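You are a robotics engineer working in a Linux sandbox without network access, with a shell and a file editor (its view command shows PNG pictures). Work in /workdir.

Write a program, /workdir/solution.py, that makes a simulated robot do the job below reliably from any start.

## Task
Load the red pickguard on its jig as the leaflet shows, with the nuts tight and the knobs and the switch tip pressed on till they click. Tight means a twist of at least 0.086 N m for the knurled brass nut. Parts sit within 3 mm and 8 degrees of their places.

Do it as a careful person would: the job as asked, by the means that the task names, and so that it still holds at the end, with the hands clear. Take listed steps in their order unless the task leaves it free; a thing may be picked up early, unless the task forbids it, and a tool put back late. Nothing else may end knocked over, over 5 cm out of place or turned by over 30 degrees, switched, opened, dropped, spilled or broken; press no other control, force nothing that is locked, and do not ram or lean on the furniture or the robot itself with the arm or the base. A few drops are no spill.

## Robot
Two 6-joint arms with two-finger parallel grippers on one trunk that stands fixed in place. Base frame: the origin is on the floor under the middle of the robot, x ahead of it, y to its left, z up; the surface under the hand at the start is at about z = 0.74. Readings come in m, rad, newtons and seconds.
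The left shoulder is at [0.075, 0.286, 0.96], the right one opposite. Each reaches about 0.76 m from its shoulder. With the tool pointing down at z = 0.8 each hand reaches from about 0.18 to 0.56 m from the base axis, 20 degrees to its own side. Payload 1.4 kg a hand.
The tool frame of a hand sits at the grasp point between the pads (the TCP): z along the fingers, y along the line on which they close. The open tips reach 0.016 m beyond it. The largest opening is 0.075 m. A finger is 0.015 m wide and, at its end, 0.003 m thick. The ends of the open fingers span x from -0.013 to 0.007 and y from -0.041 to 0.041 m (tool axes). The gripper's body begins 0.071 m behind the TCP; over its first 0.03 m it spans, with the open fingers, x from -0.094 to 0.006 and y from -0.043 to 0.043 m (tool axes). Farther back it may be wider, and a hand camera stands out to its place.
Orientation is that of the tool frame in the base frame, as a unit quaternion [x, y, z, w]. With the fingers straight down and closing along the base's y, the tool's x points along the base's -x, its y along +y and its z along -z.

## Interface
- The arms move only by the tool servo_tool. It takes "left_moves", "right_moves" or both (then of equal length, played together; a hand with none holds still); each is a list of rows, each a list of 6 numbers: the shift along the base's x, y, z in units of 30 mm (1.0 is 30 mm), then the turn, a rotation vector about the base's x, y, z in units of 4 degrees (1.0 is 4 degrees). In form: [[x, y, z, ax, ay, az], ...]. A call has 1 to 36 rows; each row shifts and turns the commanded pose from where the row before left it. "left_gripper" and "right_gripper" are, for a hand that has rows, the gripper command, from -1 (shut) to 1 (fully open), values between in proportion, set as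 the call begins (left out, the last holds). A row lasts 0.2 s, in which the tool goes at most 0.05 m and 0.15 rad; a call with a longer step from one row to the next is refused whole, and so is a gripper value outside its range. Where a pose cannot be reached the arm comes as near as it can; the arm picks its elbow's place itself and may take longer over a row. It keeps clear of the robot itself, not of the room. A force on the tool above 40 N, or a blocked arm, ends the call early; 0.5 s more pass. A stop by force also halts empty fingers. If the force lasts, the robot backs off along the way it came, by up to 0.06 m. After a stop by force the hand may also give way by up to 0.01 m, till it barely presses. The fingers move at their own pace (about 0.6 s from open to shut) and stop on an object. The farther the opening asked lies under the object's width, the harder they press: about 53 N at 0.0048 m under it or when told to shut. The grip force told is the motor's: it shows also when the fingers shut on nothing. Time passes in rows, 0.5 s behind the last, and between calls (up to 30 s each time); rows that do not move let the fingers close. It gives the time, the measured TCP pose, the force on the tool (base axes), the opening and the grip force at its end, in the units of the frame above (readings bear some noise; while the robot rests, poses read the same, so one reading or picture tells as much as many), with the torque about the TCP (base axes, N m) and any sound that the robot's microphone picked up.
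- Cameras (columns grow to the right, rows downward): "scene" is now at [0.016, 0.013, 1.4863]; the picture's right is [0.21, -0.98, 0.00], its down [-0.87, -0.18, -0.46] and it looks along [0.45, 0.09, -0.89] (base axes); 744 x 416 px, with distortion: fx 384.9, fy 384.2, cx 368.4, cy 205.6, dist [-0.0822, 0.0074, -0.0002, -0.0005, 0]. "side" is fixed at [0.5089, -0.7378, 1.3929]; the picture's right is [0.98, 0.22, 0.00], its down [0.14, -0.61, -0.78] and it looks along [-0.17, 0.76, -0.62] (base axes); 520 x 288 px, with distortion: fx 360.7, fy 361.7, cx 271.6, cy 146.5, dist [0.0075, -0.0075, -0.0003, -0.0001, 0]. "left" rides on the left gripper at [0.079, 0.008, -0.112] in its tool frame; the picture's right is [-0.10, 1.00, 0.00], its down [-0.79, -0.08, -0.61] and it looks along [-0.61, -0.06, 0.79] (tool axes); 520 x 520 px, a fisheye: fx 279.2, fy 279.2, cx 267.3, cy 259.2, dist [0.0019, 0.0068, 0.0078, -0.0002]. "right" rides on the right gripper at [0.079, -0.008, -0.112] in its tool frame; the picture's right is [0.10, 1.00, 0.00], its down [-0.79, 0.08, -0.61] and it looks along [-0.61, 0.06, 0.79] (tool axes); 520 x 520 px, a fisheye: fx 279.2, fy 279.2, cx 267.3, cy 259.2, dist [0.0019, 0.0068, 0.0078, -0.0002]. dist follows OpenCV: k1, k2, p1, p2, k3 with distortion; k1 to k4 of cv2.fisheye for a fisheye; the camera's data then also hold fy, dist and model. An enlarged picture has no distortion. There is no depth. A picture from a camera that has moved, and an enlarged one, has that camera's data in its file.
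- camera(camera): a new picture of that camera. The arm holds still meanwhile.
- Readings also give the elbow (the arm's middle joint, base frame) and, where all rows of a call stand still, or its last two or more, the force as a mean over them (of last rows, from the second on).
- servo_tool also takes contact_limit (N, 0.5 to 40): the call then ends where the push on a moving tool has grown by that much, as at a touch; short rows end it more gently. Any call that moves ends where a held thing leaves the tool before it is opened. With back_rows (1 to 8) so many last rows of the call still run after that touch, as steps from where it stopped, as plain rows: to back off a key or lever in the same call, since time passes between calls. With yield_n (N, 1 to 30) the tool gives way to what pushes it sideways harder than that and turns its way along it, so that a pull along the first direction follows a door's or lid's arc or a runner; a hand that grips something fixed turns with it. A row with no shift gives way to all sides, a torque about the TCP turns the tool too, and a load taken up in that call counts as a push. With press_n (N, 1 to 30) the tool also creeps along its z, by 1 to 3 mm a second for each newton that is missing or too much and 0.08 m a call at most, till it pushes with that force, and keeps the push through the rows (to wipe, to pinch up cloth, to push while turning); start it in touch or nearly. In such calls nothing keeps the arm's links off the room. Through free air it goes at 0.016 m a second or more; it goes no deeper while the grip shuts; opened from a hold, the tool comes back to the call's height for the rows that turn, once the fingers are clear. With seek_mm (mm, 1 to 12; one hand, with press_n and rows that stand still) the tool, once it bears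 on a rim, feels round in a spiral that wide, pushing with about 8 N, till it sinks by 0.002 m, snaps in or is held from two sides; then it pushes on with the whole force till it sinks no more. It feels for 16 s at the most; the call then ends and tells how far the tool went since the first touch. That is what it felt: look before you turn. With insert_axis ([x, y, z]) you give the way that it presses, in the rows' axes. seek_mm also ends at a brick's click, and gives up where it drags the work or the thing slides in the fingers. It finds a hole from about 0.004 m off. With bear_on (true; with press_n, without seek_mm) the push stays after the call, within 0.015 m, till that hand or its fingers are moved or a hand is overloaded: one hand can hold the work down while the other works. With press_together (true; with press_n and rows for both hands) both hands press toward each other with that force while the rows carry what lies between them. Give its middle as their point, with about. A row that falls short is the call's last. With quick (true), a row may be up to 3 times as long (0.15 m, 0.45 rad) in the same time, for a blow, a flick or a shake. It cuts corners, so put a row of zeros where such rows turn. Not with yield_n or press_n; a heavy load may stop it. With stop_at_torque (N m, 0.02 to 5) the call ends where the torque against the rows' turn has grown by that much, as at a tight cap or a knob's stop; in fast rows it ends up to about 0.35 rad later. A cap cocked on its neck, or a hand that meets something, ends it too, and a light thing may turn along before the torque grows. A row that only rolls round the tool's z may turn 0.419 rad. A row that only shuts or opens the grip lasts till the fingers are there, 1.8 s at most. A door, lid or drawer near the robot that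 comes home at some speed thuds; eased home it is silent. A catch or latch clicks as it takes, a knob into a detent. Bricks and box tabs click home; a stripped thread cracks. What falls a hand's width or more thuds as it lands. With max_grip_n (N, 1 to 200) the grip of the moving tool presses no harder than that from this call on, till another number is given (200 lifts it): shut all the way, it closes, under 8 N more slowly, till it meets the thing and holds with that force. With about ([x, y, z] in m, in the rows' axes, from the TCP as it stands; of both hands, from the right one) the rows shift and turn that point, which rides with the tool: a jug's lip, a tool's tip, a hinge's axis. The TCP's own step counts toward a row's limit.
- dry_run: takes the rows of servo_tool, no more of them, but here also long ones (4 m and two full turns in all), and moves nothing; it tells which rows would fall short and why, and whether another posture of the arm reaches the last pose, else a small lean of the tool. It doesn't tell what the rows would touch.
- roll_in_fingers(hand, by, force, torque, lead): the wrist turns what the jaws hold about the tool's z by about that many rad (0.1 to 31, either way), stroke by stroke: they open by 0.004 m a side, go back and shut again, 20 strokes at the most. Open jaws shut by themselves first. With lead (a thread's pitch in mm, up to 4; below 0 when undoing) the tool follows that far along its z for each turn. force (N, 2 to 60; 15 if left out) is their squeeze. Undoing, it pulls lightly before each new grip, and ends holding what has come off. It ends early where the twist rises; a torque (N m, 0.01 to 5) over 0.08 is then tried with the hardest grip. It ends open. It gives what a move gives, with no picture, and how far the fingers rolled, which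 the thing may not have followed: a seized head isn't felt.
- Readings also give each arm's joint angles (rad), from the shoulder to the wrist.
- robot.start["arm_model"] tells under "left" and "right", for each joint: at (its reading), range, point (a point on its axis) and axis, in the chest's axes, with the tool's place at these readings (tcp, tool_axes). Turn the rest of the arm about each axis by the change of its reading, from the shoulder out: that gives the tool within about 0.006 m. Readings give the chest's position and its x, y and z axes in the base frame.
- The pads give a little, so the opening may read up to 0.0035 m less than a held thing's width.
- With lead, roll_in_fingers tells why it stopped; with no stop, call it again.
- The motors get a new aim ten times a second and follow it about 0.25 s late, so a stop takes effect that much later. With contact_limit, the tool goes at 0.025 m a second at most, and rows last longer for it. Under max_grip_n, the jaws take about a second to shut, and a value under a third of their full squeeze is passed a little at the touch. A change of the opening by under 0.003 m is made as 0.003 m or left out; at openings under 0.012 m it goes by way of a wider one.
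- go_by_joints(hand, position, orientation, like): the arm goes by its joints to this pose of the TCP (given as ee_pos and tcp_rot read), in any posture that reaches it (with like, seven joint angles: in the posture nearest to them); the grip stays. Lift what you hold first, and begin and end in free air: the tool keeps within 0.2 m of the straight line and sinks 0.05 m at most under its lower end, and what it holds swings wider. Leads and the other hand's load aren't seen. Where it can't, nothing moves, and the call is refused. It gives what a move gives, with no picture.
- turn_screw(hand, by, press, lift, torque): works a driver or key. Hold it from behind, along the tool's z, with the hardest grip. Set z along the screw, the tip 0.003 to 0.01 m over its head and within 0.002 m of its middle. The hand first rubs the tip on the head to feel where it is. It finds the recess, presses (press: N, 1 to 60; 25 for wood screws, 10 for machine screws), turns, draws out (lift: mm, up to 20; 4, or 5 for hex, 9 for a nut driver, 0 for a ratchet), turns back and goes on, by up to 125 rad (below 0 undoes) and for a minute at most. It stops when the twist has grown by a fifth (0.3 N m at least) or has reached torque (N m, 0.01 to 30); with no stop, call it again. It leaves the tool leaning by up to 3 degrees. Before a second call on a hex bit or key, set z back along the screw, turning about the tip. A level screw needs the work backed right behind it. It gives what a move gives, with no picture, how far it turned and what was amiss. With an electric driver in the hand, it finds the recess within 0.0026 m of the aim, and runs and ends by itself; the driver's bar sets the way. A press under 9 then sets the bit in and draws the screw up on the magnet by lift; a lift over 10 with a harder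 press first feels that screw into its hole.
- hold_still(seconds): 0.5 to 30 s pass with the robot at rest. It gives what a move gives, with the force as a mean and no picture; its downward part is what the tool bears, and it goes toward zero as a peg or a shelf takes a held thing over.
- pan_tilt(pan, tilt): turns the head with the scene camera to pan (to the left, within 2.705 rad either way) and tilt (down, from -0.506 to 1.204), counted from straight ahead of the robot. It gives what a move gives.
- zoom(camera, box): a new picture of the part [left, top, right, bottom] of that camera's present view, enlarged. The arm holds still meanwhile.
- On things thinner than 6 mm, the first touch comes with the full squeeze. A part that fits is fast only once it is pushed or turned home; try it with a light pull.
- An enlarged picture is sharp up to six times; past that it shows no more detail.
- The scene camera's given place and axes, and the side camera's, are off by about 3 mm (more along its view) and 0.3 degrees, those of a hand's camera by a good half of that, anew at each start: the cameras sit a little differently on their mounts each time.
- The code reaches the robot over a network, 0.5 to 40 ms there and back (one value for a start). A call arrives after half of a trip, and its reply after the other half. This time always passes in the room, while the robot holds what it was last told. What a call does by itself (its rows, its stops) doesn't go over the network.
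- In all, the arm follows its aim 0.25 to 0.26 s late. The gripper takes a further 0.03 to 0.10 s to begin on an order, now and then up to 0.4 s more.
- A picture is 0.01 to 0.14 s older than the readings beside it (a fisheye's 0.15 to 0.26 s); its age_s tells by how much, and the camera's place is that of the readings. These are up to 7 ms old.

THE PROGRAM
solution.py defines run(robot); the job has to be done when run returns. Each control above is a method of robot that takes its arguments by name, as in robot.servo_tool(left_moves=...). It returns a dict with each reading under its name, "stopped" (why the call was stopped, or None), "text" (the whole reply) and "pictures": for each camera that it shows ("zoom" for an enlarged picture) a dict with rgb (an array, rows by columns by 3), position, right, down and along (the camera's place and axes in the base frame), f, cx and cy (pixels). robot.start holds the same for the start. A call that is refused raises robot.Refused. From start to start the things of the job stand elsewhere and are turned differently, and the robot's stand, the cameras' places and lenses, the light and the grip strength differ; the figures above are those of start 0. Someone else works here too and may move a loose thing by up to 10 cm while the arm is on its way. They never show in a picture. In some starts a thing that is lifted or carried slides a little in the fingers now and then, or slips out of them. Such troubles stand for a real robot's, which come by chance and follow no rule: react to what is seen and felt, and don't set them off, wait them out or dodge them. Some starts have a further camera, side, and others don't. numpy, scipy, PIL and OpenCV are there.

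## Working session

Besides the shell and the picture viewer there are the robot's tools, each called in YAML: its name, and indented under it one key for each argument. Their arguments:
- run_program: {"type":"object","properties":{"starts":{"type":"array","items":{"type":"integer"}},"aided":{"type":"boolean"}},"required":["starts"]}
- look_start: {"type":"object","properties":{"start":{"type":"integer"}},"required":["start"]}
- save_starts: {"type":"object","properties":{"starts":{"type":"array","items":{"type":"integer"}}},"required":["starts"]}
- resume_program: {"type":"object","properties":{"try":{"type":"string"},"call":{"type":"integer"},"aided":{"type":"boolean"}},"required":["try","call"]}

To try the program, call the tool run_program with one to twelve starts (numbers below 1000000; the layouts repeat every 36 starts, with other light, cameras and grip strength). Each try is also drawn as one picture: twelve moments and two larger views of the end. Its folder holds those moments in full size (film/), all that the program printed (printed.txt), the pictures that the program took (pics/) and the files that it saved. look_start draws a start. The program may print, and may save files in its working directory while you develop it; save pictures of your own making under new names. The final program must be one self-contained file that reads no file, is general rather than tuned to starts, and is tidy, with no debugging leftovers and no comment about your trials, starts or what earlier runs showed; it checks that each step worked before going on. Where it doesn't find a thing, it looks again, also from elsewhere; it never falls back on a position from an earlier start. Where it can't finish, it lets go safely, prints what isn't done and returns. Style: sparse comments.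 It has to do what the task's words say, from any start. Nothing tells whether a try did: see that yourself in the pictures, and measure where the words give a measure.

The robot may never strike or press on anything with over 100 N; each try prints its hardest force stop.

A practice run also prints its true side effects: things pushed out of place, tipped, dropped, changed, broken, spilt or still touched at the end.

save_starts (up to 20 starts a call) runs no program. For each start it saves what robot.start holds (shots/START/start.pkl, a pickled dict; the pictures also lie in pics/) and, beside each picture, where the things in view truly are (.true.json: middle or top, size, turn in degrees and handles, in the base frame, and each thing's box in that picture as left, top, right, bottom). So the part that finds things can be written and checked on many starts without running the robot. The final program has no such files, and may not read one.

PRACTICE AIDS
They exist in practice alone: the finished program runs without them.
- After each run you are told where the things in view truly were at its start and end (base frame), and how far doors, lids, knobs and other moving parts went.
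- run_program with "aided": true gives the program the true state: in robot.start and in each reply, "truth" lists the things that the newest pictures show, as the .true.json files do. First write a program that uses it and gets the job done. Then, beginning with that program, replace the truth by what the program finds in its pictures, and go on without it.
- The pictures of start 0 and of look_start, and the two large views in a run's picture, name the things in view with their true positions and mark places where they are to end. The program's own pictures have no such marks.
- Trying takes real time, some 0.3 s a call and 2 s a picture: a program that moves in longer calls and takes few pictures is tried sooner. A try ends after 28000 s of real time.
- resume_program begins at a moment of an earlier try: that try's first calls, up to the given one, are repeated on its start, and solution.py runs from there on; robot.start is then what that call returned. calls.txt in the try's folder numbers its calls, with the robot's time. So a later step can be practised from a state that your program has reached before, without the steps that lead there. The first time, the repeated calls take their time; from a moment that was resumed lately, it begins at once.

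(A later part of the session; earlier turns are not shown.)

```bash
cd /workdir; cat runs/004*/printed.txt | cut -c1-400 | head -120
```

```text
/workdir/runs/004_start0 2
[0. 0. 0.] err [0. 0. 0.] [0. 0. 0.] F [-0.1, -0.1, -0.1] t 0.8 0.44 None
[0. 0. 0.] err [0. 0. 0.] [0. 0. 0.] F [0.4, -0.2, 0.8] t 1.5 0.41 None
[  50.    0. -150.] err [0.5 2.  4.4] [ 0.23 -0.46 -0.12] F [-0.1, 0.5, 0.6] t 3.6 1.57 None
time: 3.6
left_ee_pos: [0.2645, 0.0697, 1.007]
left_tcp_rot: [0.002, 1.0, -0.002, 0.003]
left_ft_force: [0.5, 0.1, -0.1]
left_moment: [0.02, -0.02, -0.03]
left_width: 0.075
left_grip_force: 0.1
left_joint angles: [0.749, 0.255, 0.0, 1.428, 1.45, 1.573, 0.744]
left_elbow: [0.1241, 0.2411, 1.2149]
right_ee_pos: [0.3548, -0.1326, 0.8515]
right_tcp_rot: [-0.001, 1.0, 0.005, 0.003]
right_ft_force: [-0.1, 0.5, 0.6]
right_moment: [0.0, 0.01, -0.04]
right_width: 0.075
right_grip_force: 0.0
right_joint angles: [0.457, 0.489, 0.0, 1.733, 0.908, 1.566, 0.456]
right_elbow: [0.189, -0.2368, 1.193]
right joints allow a turn about the tool's z of: [1.571, -2.618]
chest position: [0.0, 0.0001, 0.96]
chest axes: [[1.0, 0.0, 0.0], [0.0, 1.0, 0.0], [0.0, 0.0, 1.0]]
head pan, tilt: [0.206, 1.096]
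[0. 0. 0.] err [0.4 2.  4.4] [ 0.23 -0.46 -0.12] F [0.2, 0.1, 0.8] t 4.3 0.55 None
[0. 0. 0.] err [0.4 1.9 4.3] [ 0.23 -0.46 -0.23] F [0.1, -0.4, 1.4] t 5.9 0.92 None
[1. 0. 0.] err [-0.3  1.9  3.6] [ 0.23 -0.46 -0.12] F [-0.3, 0.4, 0.5] t 6.6 0.78 None
[1. 0. 0.] err [-1.3  1.2  2.5] [ 0.12 -0.34 -0.12] F [-1.1, 0.5, 0.9] t 7.3 0.55 None
[1. 0. 0.] err [-2.3  1.   1.2] [ 0.11 -0.11 -0.12] F [-0.2, -0.8, 0.1] t 8.0 0.5 None
[1. 0. 0.] err [-2.2  1.4  0.6] [ 0.11 -0.11 -0.12] F [-1.2, -0.7, -0.8] t 8.7 0.47 None
[1. 0. 0.] err [-3.1  1.5  0.7] [ 0.11 -0.23 -0.12] F [-0.5, -0.7, -0.1] t 9.4 0.49 None
[1. 0. 0.] err [-2.6  0.4  0.1] [ 0.11 -0.23 -0.12] F [-0.9, -0.2, -0.3] t 10.1 0.48 None
[1. 0. 0.] err [-1.8  1.4  0.3] [ 0.12 -0.34 -0.12] F [-1.1, -0.8, -0.3] t 10.8 0.52 None
[-1.  0.  0.] err [-0.8  1.5  0.4] [ 0.12 -0.34 -0.12] F [-1.0, -0.1, -0.6] t 11.6 0.61 None
[-1.  0.  0.] err [0.2 1.6 0.4] [ 0.12 -0.46 -0.12] F [-0.8, 0.2, -0.6] t 12.3 1.01 None
[-1.  0.  0.] err [1.1 1.7 0.5] [ 0.12 -0.46 -0.12] F [0.2, 0.2, 0.7] t 13.0 0.56 None
[-1.  0.  0.] err [ 0.9  1.  -0.3] [ 0.11 -0.23 -0.12] F [0.4, 0.4, 0.6] t 13.7 0.56 None
[-1.  0.  0.] err [ 1.9  1.  -0.3] [ 0.11 -0.23 -0.12] F [0.1, 0.5, -0.1] t 14.4 0.55 None
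[-1.  0.  0.] err [-0.2 -0.3 -1.9] [-0.12  0.34  0.  ] F [1.8, 0.0, -0.3] t 15.1 0.48 None
[-1.  0.  0.] err [-0.6 -0.5 -3.1] [-0.23  0.46  0.  ] F [0.7, 0.5, 0.3] t 15.8 0.56 None
[0. 1. 0.] err [-0.8 -1.2 -3.1] [-0.23  0.46  0.  ] F [0.3, -0.4, -0.5] t 16.6 0.57 None
[0. 1. 0.] err [-1.3 -1.8 -3.3] [-0.23  0.46  0.12] F [0.1, 0.1, -0.4] t 17.3 0.49 None
[0. 1. 0.] err [-1.3 -2.4 -3.2] [-0.23  0.46  0.12] F [0.8, -0.4, -0.6] t 18.0 0.88 None
[0. 1. 0.] err [-1.6 -2.6 -3.1] [-0.23  0.46  0.12] F [-0.6, -0.9, -0.1] t 18.7 0.63 None
[0. 1. 0.] err [-2.  -2.7 -3. ] [-0.23  0.46  0.12] F [-0.6, -0.3, 0.9] t 19.4 0.54 None
[0. 1. 0.] err [-1.6 -2.9 -2.7] [-0.12  0.34  0.12] F [-1.2, -0.4, -0.9] t 20.1 0.52 None
[0. 1. 0.] err [-2.  -2.8 -2.6] [-0.12  0.34  0.12] F [0.1, 0.0, 0.6] t 20.8 0.58 None
[ 0. -1.  0.] err [-2.  -1.7 -2.6] [-0.12  0.34  0.  ] F [-1.2, -0.9, 0.3] t 21.6 0.52 None
[ 0. -1.  0.] err [-2.  -0.6 -2.6] [-0.12  0.34  0.  ] F [-0.8, 0.3, 0.5] t 22.3 0.6 None
[ 0. -1.  0.] err [-1.7  0.  -2.5] [-0.12  0.34 -0.11] F [0.4, 0.3, -1.2] t 23.0 0.51 None
[ 0. -1.  0.] err [-1.2  0.2 -2.6] [-0.12  0.34 -0.11] F [0.9, 0.5, 0.6] t 23.7 0.94 None
[ 0. -1.  0.] err [-1.1  1.  -2.6] [-0.12  0.34 -0.11] F [-0.5, 1.3, 0.6] t 24.4 0.5 None
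[ 0. -1.  0.] err [-0.9  1.1 -2.5] [-0.12  0.34 -0.11] F [2.2, 0.9, 0.2] t 25.1 0.41 None
[ 0. -1.  0.] err [-0.6  1.4 -2.7] [-0.12  0.34 -0.11] F [1.4, 0.5, 0.5] t 25.8 0.51 None
[0. 0. 1.] err [-0.7  1.4 -3.6] [-0.12  0.34 -0.11] F [1.7, 0.7, -0.2] t 26.6 0.6 None
[0. 0. 1.] err [-0.8  1.4 -4.4] [-0.12  0.34 -0.11] F [0.0, 0.4, 0.1] t 27.3 0.6 None
[0. 0. 1.] err [-1.1  1.3 -5. ] [-0.23  0.34 -0.11] F [0.3, 0.1, 0.0] t 28.0 0.6 None
[0. 0. 1.] err [-1.1  0.9 -5. ] [-0.12  0.34 -0.11] F [0.9, 0.1, 0.3] t 28.7 0.99 None
[0. 0. 1.] err [-1.9  0.9 -5.5] [-0.23  0.46 -0.11] F [0.9, -0.5, -1.4] t 29.4 0.53 None
[0. 0. 1.] err [-2.5  0.3 -5.4] [-0.35  0.57 -0.11] F [-0.9, 0.0, -0.7] t 30.1 0.58 None
[0. 0. 1.] err [-3.5 -0.2 -6.1] [-0.46  0.8  -0.11] F [-0.1, -0.3, -0.6] t 30.8 0.49 None
[ 0.  0. -1.] err [-3.4  0.  -5.1] [-0.35  0.8  -0.11] F [0.3, 0.1, -0.3] t 31.6 0.53 None
[ 0.  0. -1.] err [-3.3  0.  -4.2] [-0.35  0.69 -0.11] F [0.5, 0.3, -1.2] t 32.3 0.56 None
[ 0.  0. -1.] err [-3.1  0.1 -3.1] [-0.35  0.69  0.  ] F [1.6, 1.1, -0.5] t 33.0 0.57 None
[ 0.  0. -1.] err [-2.3 -0.1 -2.3] [-0.23  0.57 -0.11] F [0.4, 1.2, 0.0] t 33.7 0.59 None
[ 0.  0. -1.] err [-1.7  0.1 -1.6] [-0.23  0.34 -0.11] F [0.9, 1.2, -0.1] t 34.4 0.93 None
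[ 0.  0. -1.] err [-0.9  0.8 -0.8] [-0.12  0.23 -0.11] F [1.0, 0.9, 0.3] t 35.1 0.53 None
[ 0.  0. -1.] err [-0.9  0.4 -0.8] [-0.    0.11 -0.11] F [0.4, 0.7, -0.1] t 35.8 0.55 None
[10.  0.  0.] err [-1.4  1.   0.8] [ 0.12 -0.46 -0.12] F [-1.1, 0.3, 0.2] t 36.7 0.69 None
[10.  0.  0.] err [-0.6  1.   1.3] [ 0.12 -0.46 -0.23] F [-1.3, -1.1, 0.7] t 37.6 0.66 None
[-10.   0.   0.] err [-1.7 -1.9 -5.2] [-0.46  0.92  0.  ] F [2.4, 0.7, -0.3] t 38.6 0.75 None
[-10.   0.   0.] err [ 0.1 -0.9 -3.5] [-0.34  0.57  0.12] F [1.3, 1.0, -0.1] t 39.5 0.74 None
[ 0. 10.  0.] err [-1.7 -2.5 -2.3] [-0.12  0.34  0.  ] F [-0.2, -0.7, -0.1] t 40.4 1.05 None
[ 0. 10.  0.] err [ 0.1 -1.2  2.1] [ 0.23 -0.46  0.11] F [-0.6, -0.1, -0.5] t 41.3 0.72 None
[  0. -10.   0.] err [-0.5  1.7 -0.3] [ 0.11  0.   -0.11] F [1.4, 1.0, 0.9] t 42.2 0.65 None
[  0. -10.   0.] err [-2.   0.6 -4.2] [-0.35  0.69 -0.11] F [0.7, 0.4, 0.2] t 43.1 0.65 None
[ 0.  0. 10.] err [-4.3 -1.6 -7. ] [-0.46  0.92 -0.11] F [-0.9, 0.0, 0.5] t 44.0 0.65 None
[ 0.  0. 10.] err [-3.5 -0.7 -6.9] [-0.46  0.8  -0.11] F [0.1, -0.7, -0.2] t 45.0 0.68 None
[  0.   0. -10.] err [0.5 1.2 0.8] [ 0.   -0.23 -0.12] F [0.8, 0.8, 0.3] t 45.9 1.07 None
[  0.   0. -10.] err [1.  1.7 3.5] [ 0.23 -0.57 -0.12] F [-0.7, -0.4, 0.2] t 46.8 0.64 None
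time: 50.3
left_ee_pos: [0.2645, 0.0697, 1.0069]
left_tcp_rot: [0.002, 1.0, -0.002, 0.003]
left_ft_force: [0.5, 0.0, -0.1]
left_mean force: [0.13, -0.03, 0.14]
left_moment: [0.01, -0.01, -0.05]
left_width: 0.075
left_grip_force: 0.0
left_joint angles: [0.749, 0.257, 0.0, 1.428, 1.45, 1.573, 0.744]
left_elbow: [0.1241, 0.2411, 1.2149]
right_ee_pos: [0.3552, -0.1331, 0.8506]
right_tcp_rot: [-0.001, 1.0, 0.005, 0.004]
right_ft_force: [-0.5, -0.8, -0.4]
right_mean force: [-0.04, 0.11, 0.28]
right_moment: [0.0, 0.06, -0.03]
right_width: 0.075
right_grip_force: 0.1
right_joint angles: [0.456, 0.49, 0.0, 1.735, 0.904, 1.566, 0.452]
right_elbow: [0.19, -0.2369, 1.1931]
chest position: [0.0, 0.0001, 0.96]
chest axes: [[1.0, 0.0, 0.0], [0.0, 1.0, 0.0], [0.0, 0.0, 1.0]]
head pan, tilt: [0.206, 1.096]
1.3435654640197754
0.8273525238037109 2.35 times; it has an f, cx and cy of its own {'position': array([ 0.27, -0.14,  0.96]), 'right': array([-0.1 ,  0.99,  0.01]), 'down': array([0.78, 0.07, 0.62]), 'along': array([ 0.62,  0.07, -0.78]), 'f': 656.8, 'cx': 280.6, 'cy': 285.9, 'age_s': 0.226, 'rgb': (520, 520, 3)}
{'stopped': None, 'text': 'right hand would fall short: row 1 (row 1: joint 4 at its end (1 is at the shoulder); short by 0.191 m and 0.0 rad; no clear posture reaches the last pose from here)', 'right hand would fall short': 'row 1 (row 1: joint 4 at its end (1 is at the shoulder); short by 0.191 m and 0.0 rad; no clear posture reaches the last pose from here)', 'pictures': {}}
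```

```bash
cd /workdir/dev; cat > p0_kin.py <<'EOF'
import numpy as np
import cv2
from scipy.spatial.transform import Rotation

PI = np.pi
SIDES = ("left", "right")
DOWN = np.diag([-1.0, 1.0, -1.0])


def rot(v):
    return Rotation.from_rotvec(np.array(v, float)).as_matrix()


def rotvec(R):
    return Rotation.from_matrix(R).as_rotvec()


def rot_z(a):
    c, s = np.cos(a), np.sin(a)
    return np.array([[c, -s, 0], [s, c, 0], [0, 0, 1.0]])


def rot_y(a):
    c, s = np.cos(a), np.sin(a)
    return np.array([[c, 0, s], [0, 1.0, 0], [-s, 0, c]])


def rot_x(a):
    c, s = np.cos(a), np.sin(a)
    return np.array([[1.0, 0, 0], [0, c, -s], [0, s, c]])


def pose(p=(0, 0, 0), R=None):
    T = np.eye(4)
    T[:3, 3] = p
    if R is not None:
        T[:3, :3] = R
    return T


def flat_pose(x, y, z, yaw):
    return pose((x, y, z), rot_z(yaw))


def inv(T):
    return pose(-T[:3, :3].T @ T[:3, 3], T[:3, :3].T)


def apply(T, pts):
    return np.asarray(pts) @ T[:3, :3].T + T[:3, 3]


def shifted(T, d):
    return pose(T[:3, 3] + np.asarray(d), T[:3, :3])


def yaw_of(T):
    return np.arctan2(T[1, 0], T[0, 0])


def wrap(a, period=2 * PI):
    return (a + period / 2) % period - period / 2


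def norm(v):
    return float(np.linalg.norm(v))


# Joint values used here: base yaw, shoulder, elbow, wrist pitch, wrist lean, wrist roll.
JOINT_LOW = np.array([-2.55, -1.535, 0.035, -1.535, -1.535, -2.059])
JOINT_HIGH = np.array([2.55, 2.059, 3.054, 1.535, 1.535, 2.059])
UPPER, FORE, FORE_BEND = 0.264, np.hypot(0.245, 0.06), np.arctan2(0.06, 0.245)
WRIST_DROP, WRIST_IN_TOOL = 0.074, np.array([-0.044, 0.0, -0.1663])
ARM_ROOT = {"left": np.array([0.06, 0.3, 0.96]), "right": np.array([0.06, -0.3, 0.96])}


def arm_points(side, q):
    """Shoulder, elbow, wrist pitch joint and wrist centre, and the tool's pose."""
    Z = rot_z(q[0])
    bend, pitch = q[1] + q[2] - PI / 2 - FORE_BEND, q[1] + q[2] + q[3] - PI
    shoulder = ARM_ROOT[side] + Z @ [0.02, 0, 0]
    elbow = shoulder + Z @ [UPPER * np.sin(q[1]), 0, UPPER * np.cos(q[1])]
    knuckle = elbow + Z @ [FORE * np.cos(bend), 0, -FORE * np.sin(bend)]
    wrist = knuckle + Z @ rot_y(pitch) @ [0, 0, -WRIST_DROP]
    R = Z @ rot_y(pitch) @ rot_x(q[4]) @ rot_z(q[5]) @ DOWN
    return np.array([shoulder, elbow, knuckle, wrist]), pose(wrist - R @ WRIST_IN_TOOL, R)


def fk(side, q):
    return arm_points(side, q)[1]


def ik(side, T):
    """Joint values for one pose or a stack of poses; NaN where it is out of reach."""
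    R = T[..., :3, :3]
    w = T[..., :3, 3] + R @ WRIST_IN_TOOL - ARM_ROOT[side]
    q1 = np.arctan2(w[..., 1], w[..., 0])
    c, s = np.cos(q1)[..., None], np.sin(q1)[..., None]
    M = R @ DOWN
    m0, m1, m2 = c * M[..., 0, :] + s * M[..., 1, :], c * M[..., 1, :] - s * M[..., 0, :], M[..., 2, :]
    pitch = np.arctan2(m0[..., 2], m2[..., 2])
    q5 = np.arcsin(np.clip(-m1[..., 2], -1, 1))
    q6 = np.arctan2(m1[..., 0], m1[..., 1])
    r = np.hypot(w[..., 0], w[..., 1]) - 0.02 + WRIST_DROP * np.sin(pitch)
    h = w[..., 2] + WRIST_DROP * np.cos(pitch)
    with np.errstate(invalid="ignore"):
        bend = np.arccos((r * r + h * h - UPPER ** 2 - FORE ** 2) / (2 * UPPER * FORE))
    q2 = np.arctan2(r, h) - np.arctan2(FORE * np.sin(bend), UPPER + FORE * np.cos(bend))
    q3 = bend + FORE_BEND
    return np.stack([q1, q2, q3, pitch + PI - q2 - q3, q5, q6], -1)


def joint_margin(q):
    """Distance to the nearest joint stop or to the stretched elbow; -1 where out of reach."""
    m = np.minimum(q - JOINT_LOW, JOINT_HIGH - q).min(-1)
    return np.nan_to_num(np.minimum(m, 0.5 * (q[..., 2] - FORE_BEND - 0.2)), nan=-1.0)
EOF
cat > t_kin.py <<'EOF'
from p0_kin import *
import pickle
np.set_printoptions(precision=4,suppress=True)
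for i in (0,15):
  d=pickle.load(open(f'/workdir/shots/{i}/start.pkl','rb'))
  for s in SIDES:
    T=pose(d[s+'_ee_pos'],Rotation.from_quat(d[s+'_tcp_rot']).as_matrix())
    q=ik(s,T); print(q,d[s+'_joint angles'],np.abs(fk(s,q)-T).max())
q=np.array([.3,.5,1.2,.4,.6,-.7]); print(ik('left',fk('left',q)))
for q in ([-1.3,-0.7,2.3,1.4,0,0],[-1.2,-0.5,2.2,1.44,0,0]):
  print(arm_points('right',np.array(q)))
EOF
python3 t_kin.py
cat > x_base.py <<'EOF'
import pickle, time
np.set_printoptions(precision=3, suppress=True, linewidth=200)
class Rig:
    def __init__(s, robot):
        s.robot=robot; s.last=robot.start; s.log=[]; s.n=0
        s.cmd={k:s.read(k) for k in SIDES}
    def read(s,k):
        return pose(s.last[k+'_ee_pos'],Rotation.from_quat(s.last[k+'_tcp_rot']).as_matrix())
    def rows(s,k,poses):
        out=[];T=s.cmd[k]
        for N in poses:
            out.append([float(v) for v in np.r_[(N[:3,3]-T[:3,3])/0.03,rotvec(N[:3,:3]@T[:3,:3].T)/np.radians(4)]]);T=N
        s.cmd[k]=T
        return out
    def jpath(s,k,q,step=0.04,rstep=0.12):
        q0=ik(k,s.cmd[k])
        for n in range(1,200):
            P=[fk(k,q0+(q-q0)*t) for t in np.linspace(0,1,n+1)]
            if all(norm(a[:3,3]-b[:3,3])<step and norm(rotvec(a[:3,:3]@b[:3,:3].T))<rstep for a,b in zip(P,P[1:])): return P[1:]
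    def play(s,paths,**kw):
        n=max(len(p) for p in paths.values())
        for i in range(0,n,36):
            a={k+'_moves':s.rows(k,(p+[p[-1]]*n)[:n][i:i+36]) for k,p in paths.items()}
            s.last=s.robot.servo_tool(**a,**kw); s.n+=1
            s.log.append(dict(n=s.n,kind='move',cmd=dict(s.cmd),r={k:v for k,v in s.last.items() if k not in('pictures',)}))
            for k in s.last:
                if 'reach' in k or k=='stopped' and s.last[k]: print(s.n,k,s.last[k])
        return s.last
    def go(s,k,T,**kw):
        q=ik(k,T)
        if joint_margin(q)<0.0: print('unreachable',T[:3,3],q); return False
        s.play({k:s.jpath(k,q)},**kw); return True
    def pic(s,cam,box=None):
        r=s.robot.camera(camera=cam) if box is None else s.robot.zoom(camera=cam,box=[float(b) for b in box]); s.n+=1
        p=list(r['pictures'].values())[0]
        s.log.append(dict(n=s.n,kind='pic',cam=cam,box=box,data={k:v for k,v in p.items() if k!='rgb'},tool={k:s.read(k) for k in SIDES},truth=r.get('truth')))
        return p
    def head(s,pan,tilt):
        s.last=s.robot.pan_tilt(pan=pan,tilt=tilt); s.n+=1
    def save(s):
        pickle.dump(s.log,open('log.pkl','wb'))
PARK={'left':np.array([1.2,-0.6,2.25,1.4,0,0]),'right':np.array([-1.2,-0.6,2.25,1.4,0,0])}
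EOF
cat > x1.py <<'EOF'
def run(robot):
    g=Rig(robot)
    g.play({k:g.jpath(k,PARK[k]) for k in SIDES})
    g.head(0.1,1.1)
    p=g.pic('scene')
    for y in (130,200,270):
        for x in (190,310,430): g.pic('scene',[x,y,x+124,y+70])
    rng=np.random.default_rng(0)
    for k in ('right','left'):
        for (x,y,z,yaw,lx,ly) in [(0.40,0.06,0.88,0,0,0),(0.40,0.06,0.88,0.6,0,0),(0.40,0.08,0.88,-0.6,0,0),(0.45,0.1,0.88,0,0,-0.35),(0.36,0.1,0.88,0.5,0.35,-0.2),(0.36,0.1,0.88,-0.3,-0.35,-0.2),(0.36,0.05,0.83,0,0,0),(0.3,0.05,0.9,0,0,0),(0.42,0.1,0.9,1.2,0,-0.2),(0.42,0.1,0.9,-1.2,0,-0.2)]:
            T=pose((x,y,z),rot_y(ly)@rot_x(lx)@rot_z(yaw)@DOWN)
            if g.go(k,T):
                g.pic(k); g.pic(k,[110,20,420,330])
        g.go(k,pose((0.3,0.2 if k=='left' else -0.2,0.97),DOWN))
        g.play({k:g.jpath(k,PARK[k])})
    g.save()
EOF
cat p0_kin.py x_base.py x1.py > ../solution.py
```

```text
[-0.7483  0.2568  1.4262  1.4516  0.0011  0.7443] [0.749, 0.255, 0.0, 1.428, 1.45, 1.573, 0.744] 3.3306690738754696e-16
[ 0.5182  0.2322  1.4978  1.4103  0.0062 -0.5142] [0.518, 0.23, 0.0, 1.499, 1.408, 1.564, 0.515] 3.3306690738754696e-16
[-0.7688  0.2935  1.5308  1.3144  0.0056  0.7668] [0.77, 0.293, 0.0, 1.531, 1.314, 1.576, 0.768] 4.440892098500626e-16
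[-0.7591  0.0731  1.7992  1.2653 -0.01    0.7551] [-0.759, 0.072, 0.0, 1.801, 1.264, 1.581, -0.756] 2.220446049250313e-16
[ 0.3  0.5  1.2  0.4  0.6 -0.7]
(array([[ 0.0653, -0.3193,  0.96  ],
       [ 0.0199, -0.1554,  1.1619],
       [ 0.0858, -0.3931,  1.2147],
       [ 0.0886, -0.4031,  1.1415]]), array([[-0.2648,  0.9636,  0.0377,  0.0833],
       [ 0.9539,  0.2675, -0.136 , -0.3838],
       [-0.1411,  0.    , -0.99  ,  0.9706],
       [ 0.    ,  0.    ,  0.    ,  1.    ]]))
(array([[ 0.0672, -0.3186,  0.96  ],
       [ 0.0214, -0.2007,  1.1917],
       [ 0.1122, -0.4343,  1.2196],
       [ 0.1123, -0.4344,  1.1456]]), array([[-0.3624,  0.932 ,  0.0006,  0.0964],
       [ 0.932 ,  0.3624, -0.0015, -0.3937],
       [-0.0016,  0.    , -1.    ,  0.9792],
       [ 0.    ,  0.    ,  0.    ,  1.    ]]))
```

run_program:
  starts: [0,6,12]

```text
start 0: the program ran to its end; ended at 54 s after 58 calls; force stops 0; side effects: none; picture: runs/005_start0/film.png
truly, at the start (base frame, m): red pickguard middle [0.336, 0.334, 0.763], turned -89.0 degrees; bare single coil middle [0.489, -0.122, 0.749], turned -69.0 degrees; cream coil cover middle [0.674, -0.242, 0.749], turned 7.0 degrees; new potentiometer middle [0.387, -0.071, 0.758], turned 92.0 degrees; bare single coil middle [0.433, -0.094, 0.749], turned -97.0 degrees; cream coil cover middle [0.468, -0.241, 0.749], turned -102.0 degrees; new potentiometer middle [0.18, -0.272, 0.758], turned -175.0 degrees; bare single coil middle [0.295, -0.294, 0.749], turned 91.0 degrees; cream coil cover middle [0.355, -0.145, 0.749], turned -92.0 degrees; new potentiometer middle [0.402, -0.261, 0.758], turned -156.0 degrees; green blade switch middle [0.195, 0.403, 0.763], turned -89.0 degrees; knurled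 brass nut middle [0.251, -0.253, 0.742], turned -164.0 degrees; chrome dome knob middle [0.316, -0.182, 0.749], turned -19.0 degrees; knurled brass nut middle [0.194, -0.032, 0.742], turned 162.0 degrees; chrome dome knob middle [0.25, -0.186, 0.749], turned -86.0 degrees; knurled brass nut middle [0.17, -0.149, 0.742], turned 170.0 degrees
truly, at the end (base frame, m): red pickguard middle [0.336, 0.334, 0.763], turned -89.0 degrees; bare single coil middle [0.489, -0.122, 0.749], turned -69.0 degrees; cream coil cover middle [0.674, -0.242, 0.749], turned 7.0 degrees; new potentiometer middle [0.387, -0.071, 0.758], turned 92.0 degrees; bare single coil middle [0.433, -0.094, 0.749], turned -97.0 degrees; cream coil cover middle [0.468, -0.241, 0.749], turned -102.0 degrees; new potentiometer middle [0.18, -0.272, 0.758], turned -175.0 degrees; bare single coil middle [0.295, -0.294, 0.749], turned 91.0 degrees; cream coil cover middle [0.355, -0.145, 0.749], turned -92.0 degrees; new potentiometer middle [0.402, -0.261, 0.758], turned -156.0 degrees; green blade switch middle [0.195, 0.403, 0.763], turned -89.0 degrees; knurled brass nut middle [0.251, -0.253, 0.742], turned -164.0 degrees; chrome dome knob middle [0.316, -0.182, 0.749], turned -19.0 degrees; knurled brass nut middle [0.194, -0.032, 0.742], turned 162.0 degrees; chrome dome knob middle [0.25, -0.186, 0.749], turned -86.0 degrees; knurled brass nut middle [0.17, -0.149, 0.742], turned 170.0 degrees
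unreachable [0.4  0.06 0.88] [ 0.753    nan    nan    nan -0.    -0.753]
unreachable [0.4  0.06 0.88] [ 0.797    nan    nan    nan -0.    -0.197]
unreachable [0.4  0.08 0.88] [ 0.756    nan    nan    nan -0.    -1.356]
unreachable [0.45 0.1  0.88] [ 0.819    nan    nan    nan -0.253 -0.787]
unreachable [0.36 0.1  0.88] [ 0.963    nan    nan    nan -0.356 -1.333]
unreachable [0.42 0.1  0.9 ] [ 0.91     nan    nan    nan -0.158  0.299]

start 6: the program ran to its end; ended at 55 s after 58 calls; force stops 0; side effects: none; picture: runs/005_start6/film.png
truly, at the start (base frame, m): red pickguard middle [0.422, 0.332, 0.763], turned -90.0 degrees; bare single coil middle [0.538, -0.105, 0.749], turned -90.0 degrees; cream coil cover middle [0.623, -0.239, 0.749], turned -86.0 degrees; new potentiometer middle [0.353, -0.122, 0.758], turned 93.0 degrees; bare single coil middle [0.571, -0.225, 0.749], turned -115.0 degrees; cream coil cover middle [0.487, -0.245, 0.749], turned -109.0 degrees; new potentiometer middle [0.384, -0.293, 0.758], turned 117.0 degrees; bare single coil middle [0.46, -0.121, 0.749], turned 29.0 degrees; cream coil cover middle [0.314, -0.289, 0.749], turned 105.0 degrees; new potentiometer middle [0.281, -0.044, 0.758], turned 49.0 degrees; green blade switch middle [0.216, 0.121, 0.763], turned -69.0 degrees; knurled brass nut middle [0.384, -0.215, 0.742], turned -79.0 degrees; chrome dome knob middle [0.418, -0.232, 0.749], turned -14.0 degrees; knurled brass nut middle [0.214, -0.066, 0.742], turned 53.0 degrees; chrome dome knob middle [0.315, -0.181, 0.749], turned -102.0 degrees; knurled brass nut middle [0.433, -0.188, 0.742], turned 137.0 degrees
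truly, at the end (base frame, m): red pickguard middle [0.422, 0.332, 0.763], turned -90.0 degrees; bare single coil middle [0.538, -0.105, 0.749], turned -90.0 degrees; cream coil cover middle [0.623, -0.239, 0.749], turned -86.0 degrees; new potentiometer middle [0.353, -0.122, 0.758], turned 93.0 degrees; bare single coil middle [0.571, -0.225, 0.749], turned -115.0 degrees; cream coil cover middle [0.487, -0.245, 0.749], turned -109.0 degrees; new potentiometer middle [0.384, -0.293, 0.758], turned 117.0 degrees; bare single coil middle [0.46, -0.121, 0.749], turned 29.0 degrees; cream coil cover middle [0.314, -0.289, 0.749], turned 105.0 degrees; new potentiometer middle [0.281, -0.044, 0.758], turned 49.0 degrees; green blade switch middle [0.216, 0.121, 0.763], turned -69.0 degrees; knurled brass nut middle [0.384, -0.215, 0.742], turned -79.0 degrees; chrome dome knob middle [0.418, -0.232, 0.749], turned -14.0 degrees; knurled brass nut middle [0.214, -0.066, 0.742], turned 53.0 degrees; chrome dome knob middle [0.315, -0.181, 0.749], turned -102.0 degrees; knurled brass nut middle [0.433, -0.188, 0.742], turned 137.0 degrees
unreachable [0.4  0.06 0.88] [ 0.753    nan    nan    nan -0.    -0.753]
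unreachable [0.4  0.06 0.88] [ 0.797    nan    nan    nan -0.    -0.197]
unreachable [0.4  0.08 0.88] [ 0.756    nan    nan    nan -0.    -1.356]
unreachable [0.45 0.1  0.88] [ 0.819    nan    nan    nan -0.253 -0.787]
unreachable [0.36 0.1  0.88] [ 0.963    nan    nan    nan -0.356 -1.333]
unreachable [0.42 0.1  0.9 ] [ 0.91     nan    nan    nan -0.158  0.299]

start 12: the program ran to its end; ended at 54 s after 58 calls; force stops 0; side effects: none; picture: runs/005_start12/film.png
truly, at the start (base frame, m): red pickguard middle [0.416, 0.27, 0.763], turned -80.0 degrees; bare single coil middle [0.554, -0.155, 0.749], turned -97.0 degrees; cream coil cover middle [0.497, -0.235, 0.749], turned -15.0 degrees; new potentiometer middle [0.335, -0.22, 0.758], turned -176.0 degrees; bare single coil middle [0.51, -0.143, 0.749], turned -91.0 degrees; cream coil cover middle [0.615, -0.297, 0.749], turned 12.0 degrees; new potentiometer middle [0.282, -0.342, 0.758], turned -173.0 degrees; bare single coil middle [0.388, -0.142, 0.749], turned -101.0 degrees; cream coil cover middle [0.536, -0.315, 0.749], turned -98.0 degrees; new potentiometer middle [0.417, -0.244, 0.758], turned -14.0 degrees; green blade switch middle [0.23, 0.261, 0.763], turned 79.0 degrees; knurled brass nut middle [0.307, -0.269, 0.742], turned 135.0 degrees; chrome dome knob middle [0.323, -0.177, 0.749], turned -62.0 degrees; knurled brass nut middle [0.24, 0.08, 0.742], turned -55.0 degrees; chrome dome knob middle [0.569, -0.238, 0.749], turned -125.0 degrees; knurled brass nut middle [0.288, -0.188, 0.742], turned 21.0 degrees
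truly, at the end (base frame, m): red pickguard middle [0.416, 0.27, 0.763], turned -80.0 degrees; bare single coil middle [0.554, -0.155, 0.749], turned -97.0 degrees; cream coil cover middle [0.497, -0.235, 0.749], turned -15.0 degrees; new potentiometer middle [0.335, -0.22, 0.758], turned -176.0 degrees; bare single coil middle [0.51, -0.143, 0.749], turned -91.0 degrees; cream coil cover middle [0.615, -0.297, 0.749], turned 12.0 degrees; new potentiometer middle [0.282, -0.342, 0.758], turned -173.0 degrees; bare single coil middle [0.388, -0.142, 0.749], turned -101.0 degrees; cream coil cover middle [0.536, -0.315, 0.749], turned -98.0 degrees; new potentiometer middle [0.417, -0.244, 0.758], turned -14.0 degrees; green blade switch middle [0.23, 0.261, 0.763], turned 79.0 degrees; knurled brass nut middle [0.307, -0.269, 0.742], turned 135.0 degrees; chrome dome knob middle [0.323, -0.177, 0.749], turned -62.0 degrees; knurled brass nut middle [0.24, 0.08, 0.742], turned -55.0 degrees; chrome dome knob middle [0.569, -0.238, 0.749], turned -125.0 degrees; knurled brass nut middle [0.288, -0.188, 0.742], turned 21.0 degrees
unreachable [0.4  0.06 0.88] [ 0.753    nan    nan    nan -0.    -0.753]
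unreachable [0.4  0.06 0.88] [ 0.797    nan    nan    nan -0.    -0.197]
unreachable [0.4  0.08 0.88] [ 0.756    nan    nan    nan -0.    -1.356]
unreachable [0.45 0.1  0.88] [ 0.819    nan    nan    nan -0.253 -0.787]
unreachable [0.36 0.1  0.88] [ 0.963    nan    nan    nan -0.356 -1.333]
unreachable [0.42 0.1  0.9 ] [ 0.91     nan    nan    nan -0.158  0.299]
```

```bash
cd /workdir; ls runs; cat runs/005*/printed.txt | cut -c1-300 | head -30
```

```text
002_start1
003_start0
004_start0
005_start0
005_start12
005_start6
unreachable [0.4  0.06 0.88] [ 0.753    nan    nan    nan -0.    -0.753]
unreachable [0.4  0.06 0.88] [ 0.797    nan    nan    nan -0.    -0.197]
unreachable [0.4  0.08 0.88] [ 0.756    nan    nan    nan -0.    -1.356]
unreachable [0.45 0.1  0.88] [ 0.819    nan    nan    nan -0.253 -0.787]
unreachable [0.36 0.1  0.88] [ 0.963    nan    nan    nan -0.356 -1.333]
unreachable [0.42 0.1  0.9 ] [ 0.91     nan    nan    nan -0.158  0.299]
unreachable [0.4  0.06 0.88] [ 0.753    nan    nan    nan -0.    -0.753]
unreachable [0.4  0.06 0.88] [ 0.797    nan    nan    nan -0.    -0.197]
unreachable [0.4  0.08 0.88] [ 0.756    nan    nan    nan -0.    -1.356]
unreachable [0.45 0.1  0.88] [ 0.819    nan    nan    nan -0.253 -0.787]
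unreachable [0.36 0.1  0.88] [ 0.963    nan    nan    nan -0.356 -1.333]
unreachable [0.42 0.1  0.9 ] [ 0.91     nan    nan    nan -0.158  0.299]
unreachable [0.4  0.06 0.88] [ 0.753    nan    nan    nan -0.    -0.753]
unreachable [0.4  0.06 0.88] [ 0.797    nan    nan    nan -0.    -0.197]
unreachable [0.4  0.08 0.88] [ 0.756    nan    nan    nan -0.    -1.356]
unreachable [0.45 0.1  0.88] [ 0.819    nan    nan    nan -0.253 -0.787]
unreachable [0.36 0.1  0.88] [ 0.963    nan    nan    nan -0.356 -1.333]
unreachable [0.42 0.1  0.9 ] [ 0.91     nan    nan    nan -0.158  0.299]
```

```bash
cd /workdir; ls runs/005_start0/pics | grep png | tr '\n' ' '; cat > dev/mont.py <<'EOF'
import cv2,numpy as np,sys
def mont(ims,cols,out='/workdir/pics/a.png',scale=1.0):
    ims=[cv2.imread(i) if isinstance(i,str) else i for i in ims]
    ims=[cv2.resize(i,None,fx=scale,fy=scale,interpolation=cv2.INTER_AREA if scale<1 else cv2.INTER_CUBIC) if scale!=1 else i for i in ims]
    h=max(i.shape[0] for i in ims); w=max(i.shape[1] for i in ims)
    rows=(len(ims)+cols-1)//cols
    M=np.zeros((rows*h,cols*w,3),np.uint8)
    for k,i in enumerate(ims):
        if i.ndim==2: i=cv2.cvtColor(i,cv2.COLOR_GRAY2BGR)
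        M[k//cols*h:k//cols*h+i.shape[0],k%cols*w:k%cols*w+i.shape[1]]=i
    cv2.imwrite(out,M)
if __name__=='__main__':
    import glob
    d=sys.argv[1]; cols=int(sys.argv[2]); sc=float(sys.argv[3])
    ims=[]
    for n in sys.argv[4:]:
        for f in sorted(glob.glob(f'/workdir/runs/{d}/pics/{int(n):03d}_*.png')):
            im=cv2.imread(f); cv2.putText(im,n,(4,22),0,0.8,(0,255,255),2); ims.append(im)
    mont(ims,cols,scale=sc)
EOF
python3 dev/mont.py 005_start6 2 1 3 5 8 11 9 12; cp pics/a.png pics/b.png; python3 dev/mont.py 005_start6 3 1 14 15 30 36 42 48
```

```text
000_left.png 000_right.png 000_scene.png 000_side.png 003_scene.png 004_zoom.png 005_zoom.png 006_zoom.png 007_zoom.png 008_zoom.png 009_zoom.png 010_zoom.png 011_zoom.png 012_zoom.png 015_right.png 016_zoom.png 018_right.png 019_zoom.png 021_right.png 022_zoom.png 025_right.png 026_zoom.png 031_left.png 032_zoom.png 035_left.png 036_zoom.png 038_left.png 039_zoom.png 041_left.png 042_zoom.png 045_left.png 046_zoom.png 048_left.png 049_zoom.png 051_left.png 052_zoom.png 055_left.png 056_zoom.png 058_left.png 059_zoom.png 062_left.png 063_zoom.png 
```

View /workdir/pics/b.png

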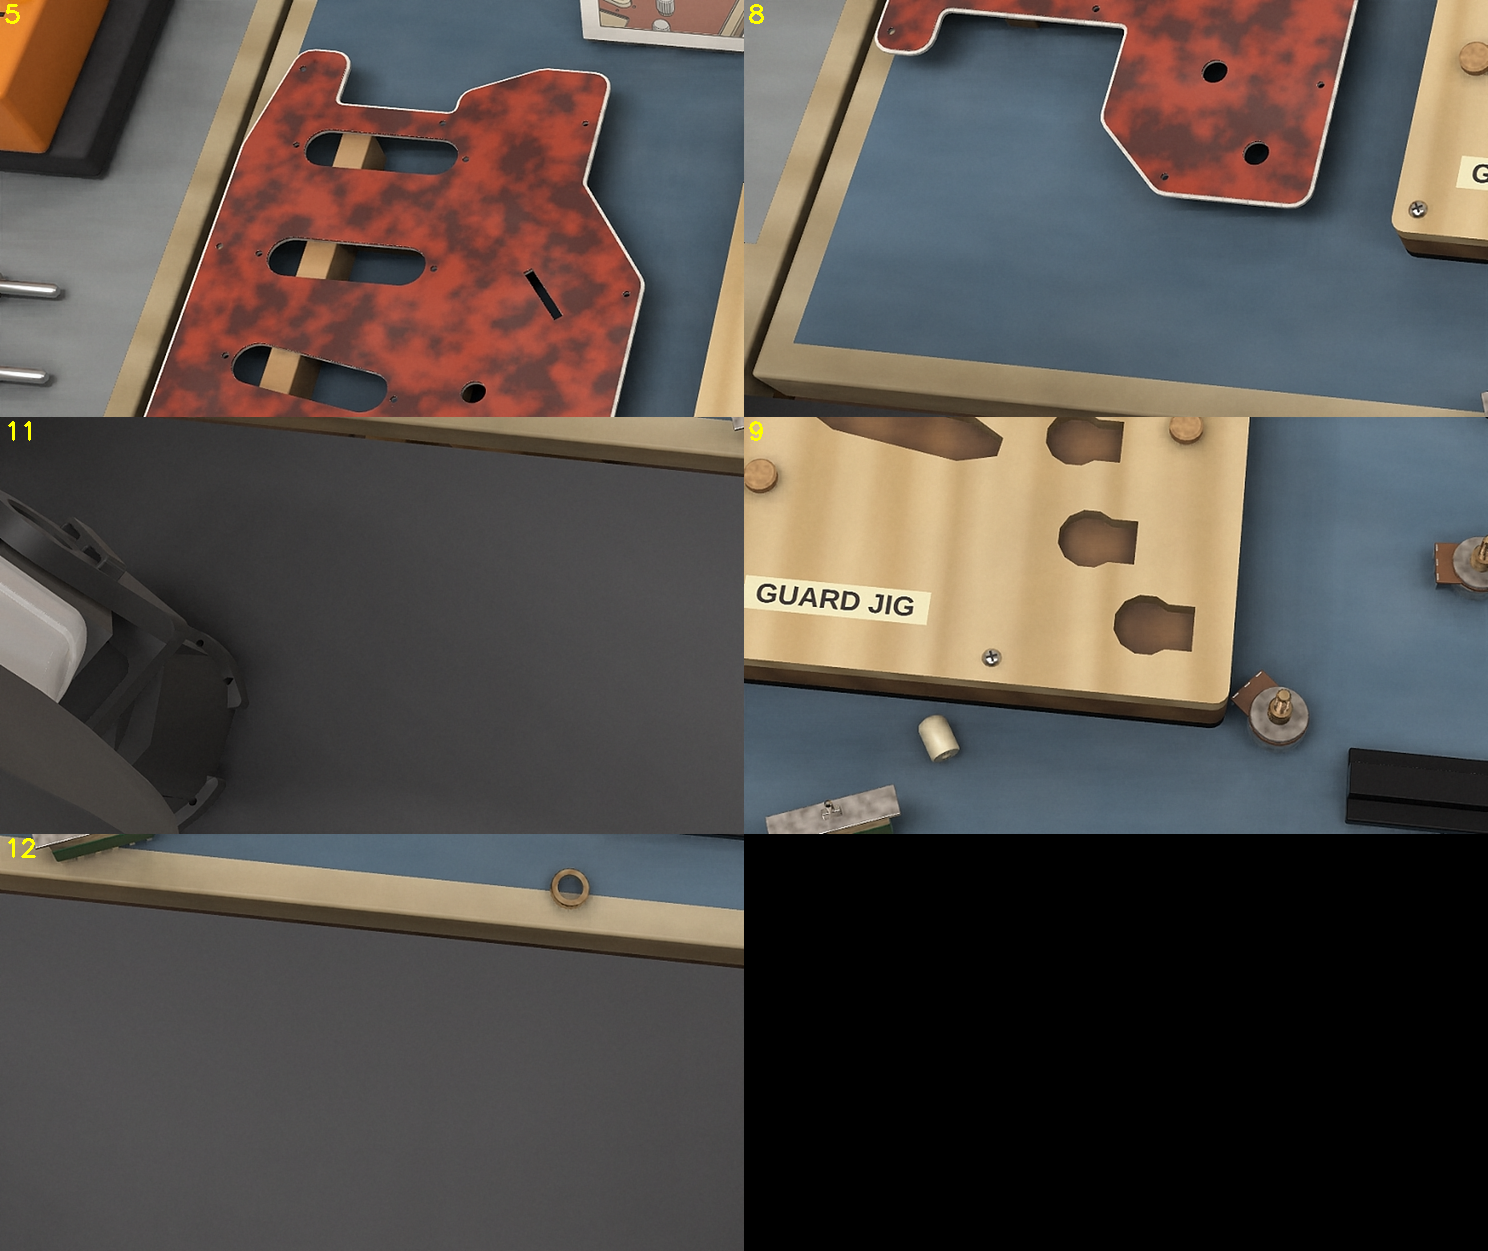

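View /workdir/pics/a.png

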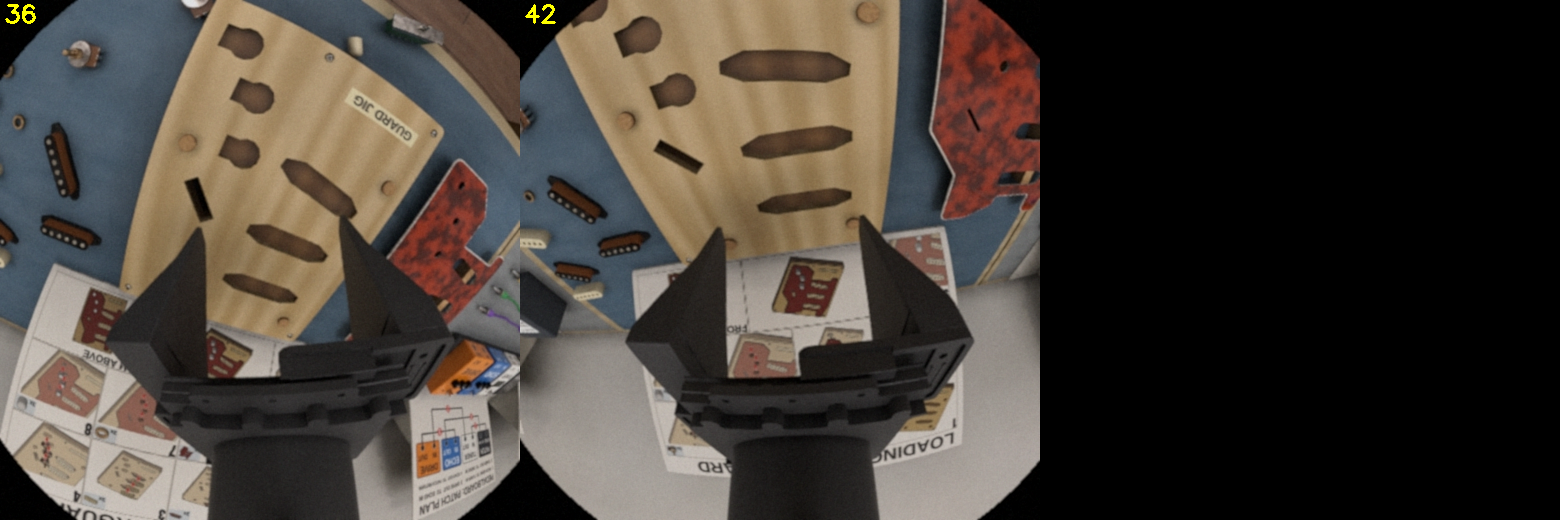

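```bash
cd /workdir; cat > dev/x2.py <<'EOF'
def project(p,X):
    d=np.asarray(X,float)-p['position']; x,y,z=d@p['right'],d@p['down'],d@p['along']
    if p.get('model')=='fisheye':
        r=np.hypot(x,y); t=np.arctan2(r,z); k=p['dist']; td=t*(1+k[0]*t**2+k[1]*t**4+k[2]*t**6+k[3]*t**8)
        return np.array([p['cx']+p['f']*td*x/r,p['cy']+p['fy']*td*y/r])
    x/=z;y/=z; k=p['dist']; r2=x*x+y*y; s=1+k[0]*r2+k[1]*r2*r2
    return np.array([p['cx']+p['f']*s*x,p['cy']+p['fy']*s*y])
def run(robot):
    g=Rig(robot)
    things={}
    for t in robot.start['truth']: things.setdefault(t['name'].split()[-1],[]).append(np.array(t['centre']))
    g.play({k:g.jpath(k,PARK[k]) for k in SIDES})
    print(g.last['text'])
    g.head(0.1,1.1)
    p=g.pic('scene')
    k='right'
    targets=[(n,min(things[n],key=lambda c:norm(c[:2]-[0.35,-0.25]))) for n in ('coil','cover','potentiometer','nut','knob')]+[('switch',things['switch'][0]),('tip',things['switch'][0]+[0.045,-0.03,-0.01])]
    for n,c in targets:
        if n=='switch':
            g.go(k,pose((0.3,-0.2,0.97),DOWN)); g.play({k:g.jpath(k,PARK[k])}); k='left'; g.go(k,pose((0.3,0.2,0.97),DOWN))
        az=np.arctan2(*(c-ARM_ROOT[k])[[1,0]])
        for yaw,ly,h in ((0,0,0.06),(0.9,-0.6,0.05),(-0.9,-0.6,0.05)):
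            R=rot_z(az+yaw)@rot_y(ly)@DOWN
            T=pose(c-R[:,2]*h+[0,0,0.02]+R[:,0]*0.01,R)
            if g.go(k,T):
                p=g.pic(k); u=project(p,c); g.pic(k,[u[0]-55,u[1]-55,u[0]+55,u[1]+55] if n not in('coil','cover') else [u[0]-75,u[1]-75,u[0]+75,u[1]+75]); print(n,g.n)
        g.go(k,shifted(g.cmd[k],[0,0,0.06]))
    T=pose((0.35,0.15,0.92),DOWN)
    g.go(k,T)
    for gr in (0.0,-0.6,-1):
        g.play({k:[T]*4},left_gripper=gr); print(g.last['left_width'],g.last['left_grip_force'])
        g.pic(k,[170,150,370,350]); print('fingers',g.n)
        p=g.pic('scene'); u=project(p,T[:3,3]); g.pic('scene',[u[0]-62,u[1]-50,u[0]+62,u[1]+20])
    p=g.pic('side'); u=project(p,T[:3,3]); g.pic('side',[u[0]-62,u[1]-50,u[0]+62,u[1]+20])
    g.save()
EOF
cd dev; cat p0_kin.py x_base.py x2.py > ../solution.py
```

```text
(no output)
```

run_program:
  starts: [6]
  aided: true

```text
start 6: the program ran to its end; ended at 88 s after 91 calls; force stops 0; side effects: none; picture: runs/006_start6/film.png
truly, at the start (base frame, m): red pickguard middle [0.422, 0.332, 0.763], turned -90.0 degrees; bare single coil middle [0.538, -0.105, 0.749], turned -90.0 degrees; cream coil cover middle [0.623, -0.239, 0.749], turned -86.0 degrees; new potentiometer middle [0.353, -0.122, 0.758], turned 93.0 degrees; bare single coil middle [0.571, -0.225, 0.749], turned -115.0 degrees; cream coil cover middle [0.487, -0.245, 0.749], turned -109.0 degrees; new potentiometer middle [0.384, -0.293, 0.758], turned 117.0 degrees; bare single coil middle [0.46, -0.121, 0.749], turned 29.0 degrees; cream coil cover middle [0.314, -0.289, 0.749], turned 105.0 degrees; new potentiometer middle [0.281, -0.044, 0.758], turned 49.0 degrees; green blade switch middle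 [0.216, 0.121, 0.763], turned -69.0 degrees; knurled brass nut middle [0.384, -0.215, 0.742], turned -79.0 degrees; chrome dome knob middle [0.418, -0.232, 0.749], turned -14.0 degrees; knurled brass nut middle [0.214, -0.066, 0.742], turned 53.0 degrees; chrome dome knob middle [0.315, -0.181, 0.749], turned -102.0 degrees; knurled brass nut middle [0.433, -0.188, 0.742], turned 137.0 degrees
truly, at the end (base frame, m): red pickguard middle [0.422, 0.332, 0.763], turned -90.0 degrees; bare single coil middle [0.538, -0.105, 0.749], turned -90.0 degrees; cream coil cover middle [0.623, -0.239, 0.749], turned -86.0 degrees; new potentiometer middle [0.353, -0.122, 0.758], turned 93.0 degrees; bare single coil middle [0.571, -0.225, 0.749], turned -115.0 degrees; cream coil cover middle [0.487, -0.245, 0.749], turned -109.0 degrees; new potentiometer middle [0.384, -0.293, 0.758], turned 117.0 degrees; bare single coil middle [0.46, -0.121, 0.749], turned 29.0 degrees; cream coil cover middle [0.314, -0.289, 0.749], turned 105.0 degrees; new potentiometer middle [0.281, -0.044, 0.758], turned 49.0 degrees; green blade switch middle [0.216, 0.121, 0.763], turned -69.0 degrees; knurled brass nut middle [0.384, -0.215, 0.742], turned -79.0 degrees; chrome dome knob middle [0.418, -0.232, 0.749], turned -14.0 degrees; knurled brass nut middle [0.214, -0.066, 0.742], turned 53.0 degrees; chrome dome knob middle [0.315, -0.181, 0.749], turned -102.0 degrees; knurled brass nut middle [0.433, -0.188, 0.742], turned 137.0 degrees
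time: 4.0
left_ee_pos: [0.096, 0.3938, 0.9751]
left_tcp_rot: [-0.562, 0.826, 0.028, 0.042]
left_ft_force: [0.3, 0.2, -0.4]
left_moment: [-0.01, -0.01, 0.0]
left_width: 0.075
left_grip_force: 0.1
left_joint angles: [-1.203, -0.599, 0.0, 2.248, 1.391, 1.569, -0.007]
left_elbow: [0.014, 0.18, 1.178]
right_ee_pos: [0.0954, -0.3958, 0.9769]
right_tcp_rot: [0.564, 0.825, -0.03, 0.04]
right_ft_force: [-0.8, 0.4, -0.1]
right_moment: [-0.01, 0.05, 0.02]
right_width: 0.075
right_grip_force: 0.0
right_joint angles: [-1.206, -0.59, 0.0, 2.239, 1.393, 1.576, -0.007]
right_elbow: [0.0149, -0.181, 1.179]
left joints allow a turn about the tool's z of: [0.698, -0.698]
right joints allow a turn about the tool's z of: [0.698, -0.698]
chest position: [0.0001, 0.0001, 0.96]
chest axes: [[1.0, 0.0, 0.0], [0.0, 1.0, 0.0], [0.0, 0.0, 1.0]]
head pan, tilt: [0.216, 1.133]
coil 6
coil 9
coil 12
cover 16
cover 19
cover 22
potentiometer 26
potentiometer 29
potentiometer 32
nut 36
nut 39
nut 42
knob 46
knob 49
knob 52
switch 59
60 left hand out of reach, approached as far as the arm can row 2 (row 2: the arm would meet the robot's body; short by 0.005 m and 0.105 rad)
switch 62
63 left hand out of reach, approached as far as the arm can row 1 (row 1: the arm would meet the robot's body; short by 0.008 m and 0.122 rad)
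switch 65
tip 69
70 left hand out of reach, approached as far as the arm can row 10 (row 10: the arm would meet the robot's body; short by 0.001 m and 0.087 rad)
tip 72
tip 75
77 left hand out of reach, approached as far as the arm can row 8 (row 8: joint 4 at its end (1 is at the shoulder); short by 0.006 m and 0.087 rad)
0.0381 0.1
fingers 79
0.0149 0.0
fingers 83
0.0 44.9
fingers 87
```

```bash
cd /workdir; python3 dev/mont.py 006_start6 4 0.75 6 9 12 16 19 22 26 29 32 36 39 42; cp pics/a.png pics/b.png; python3 dev/mont.py 006_start6 4 0.75 46 49 52 59 62 65 69 72 75 79 83 87
```

```text
(no output)
```

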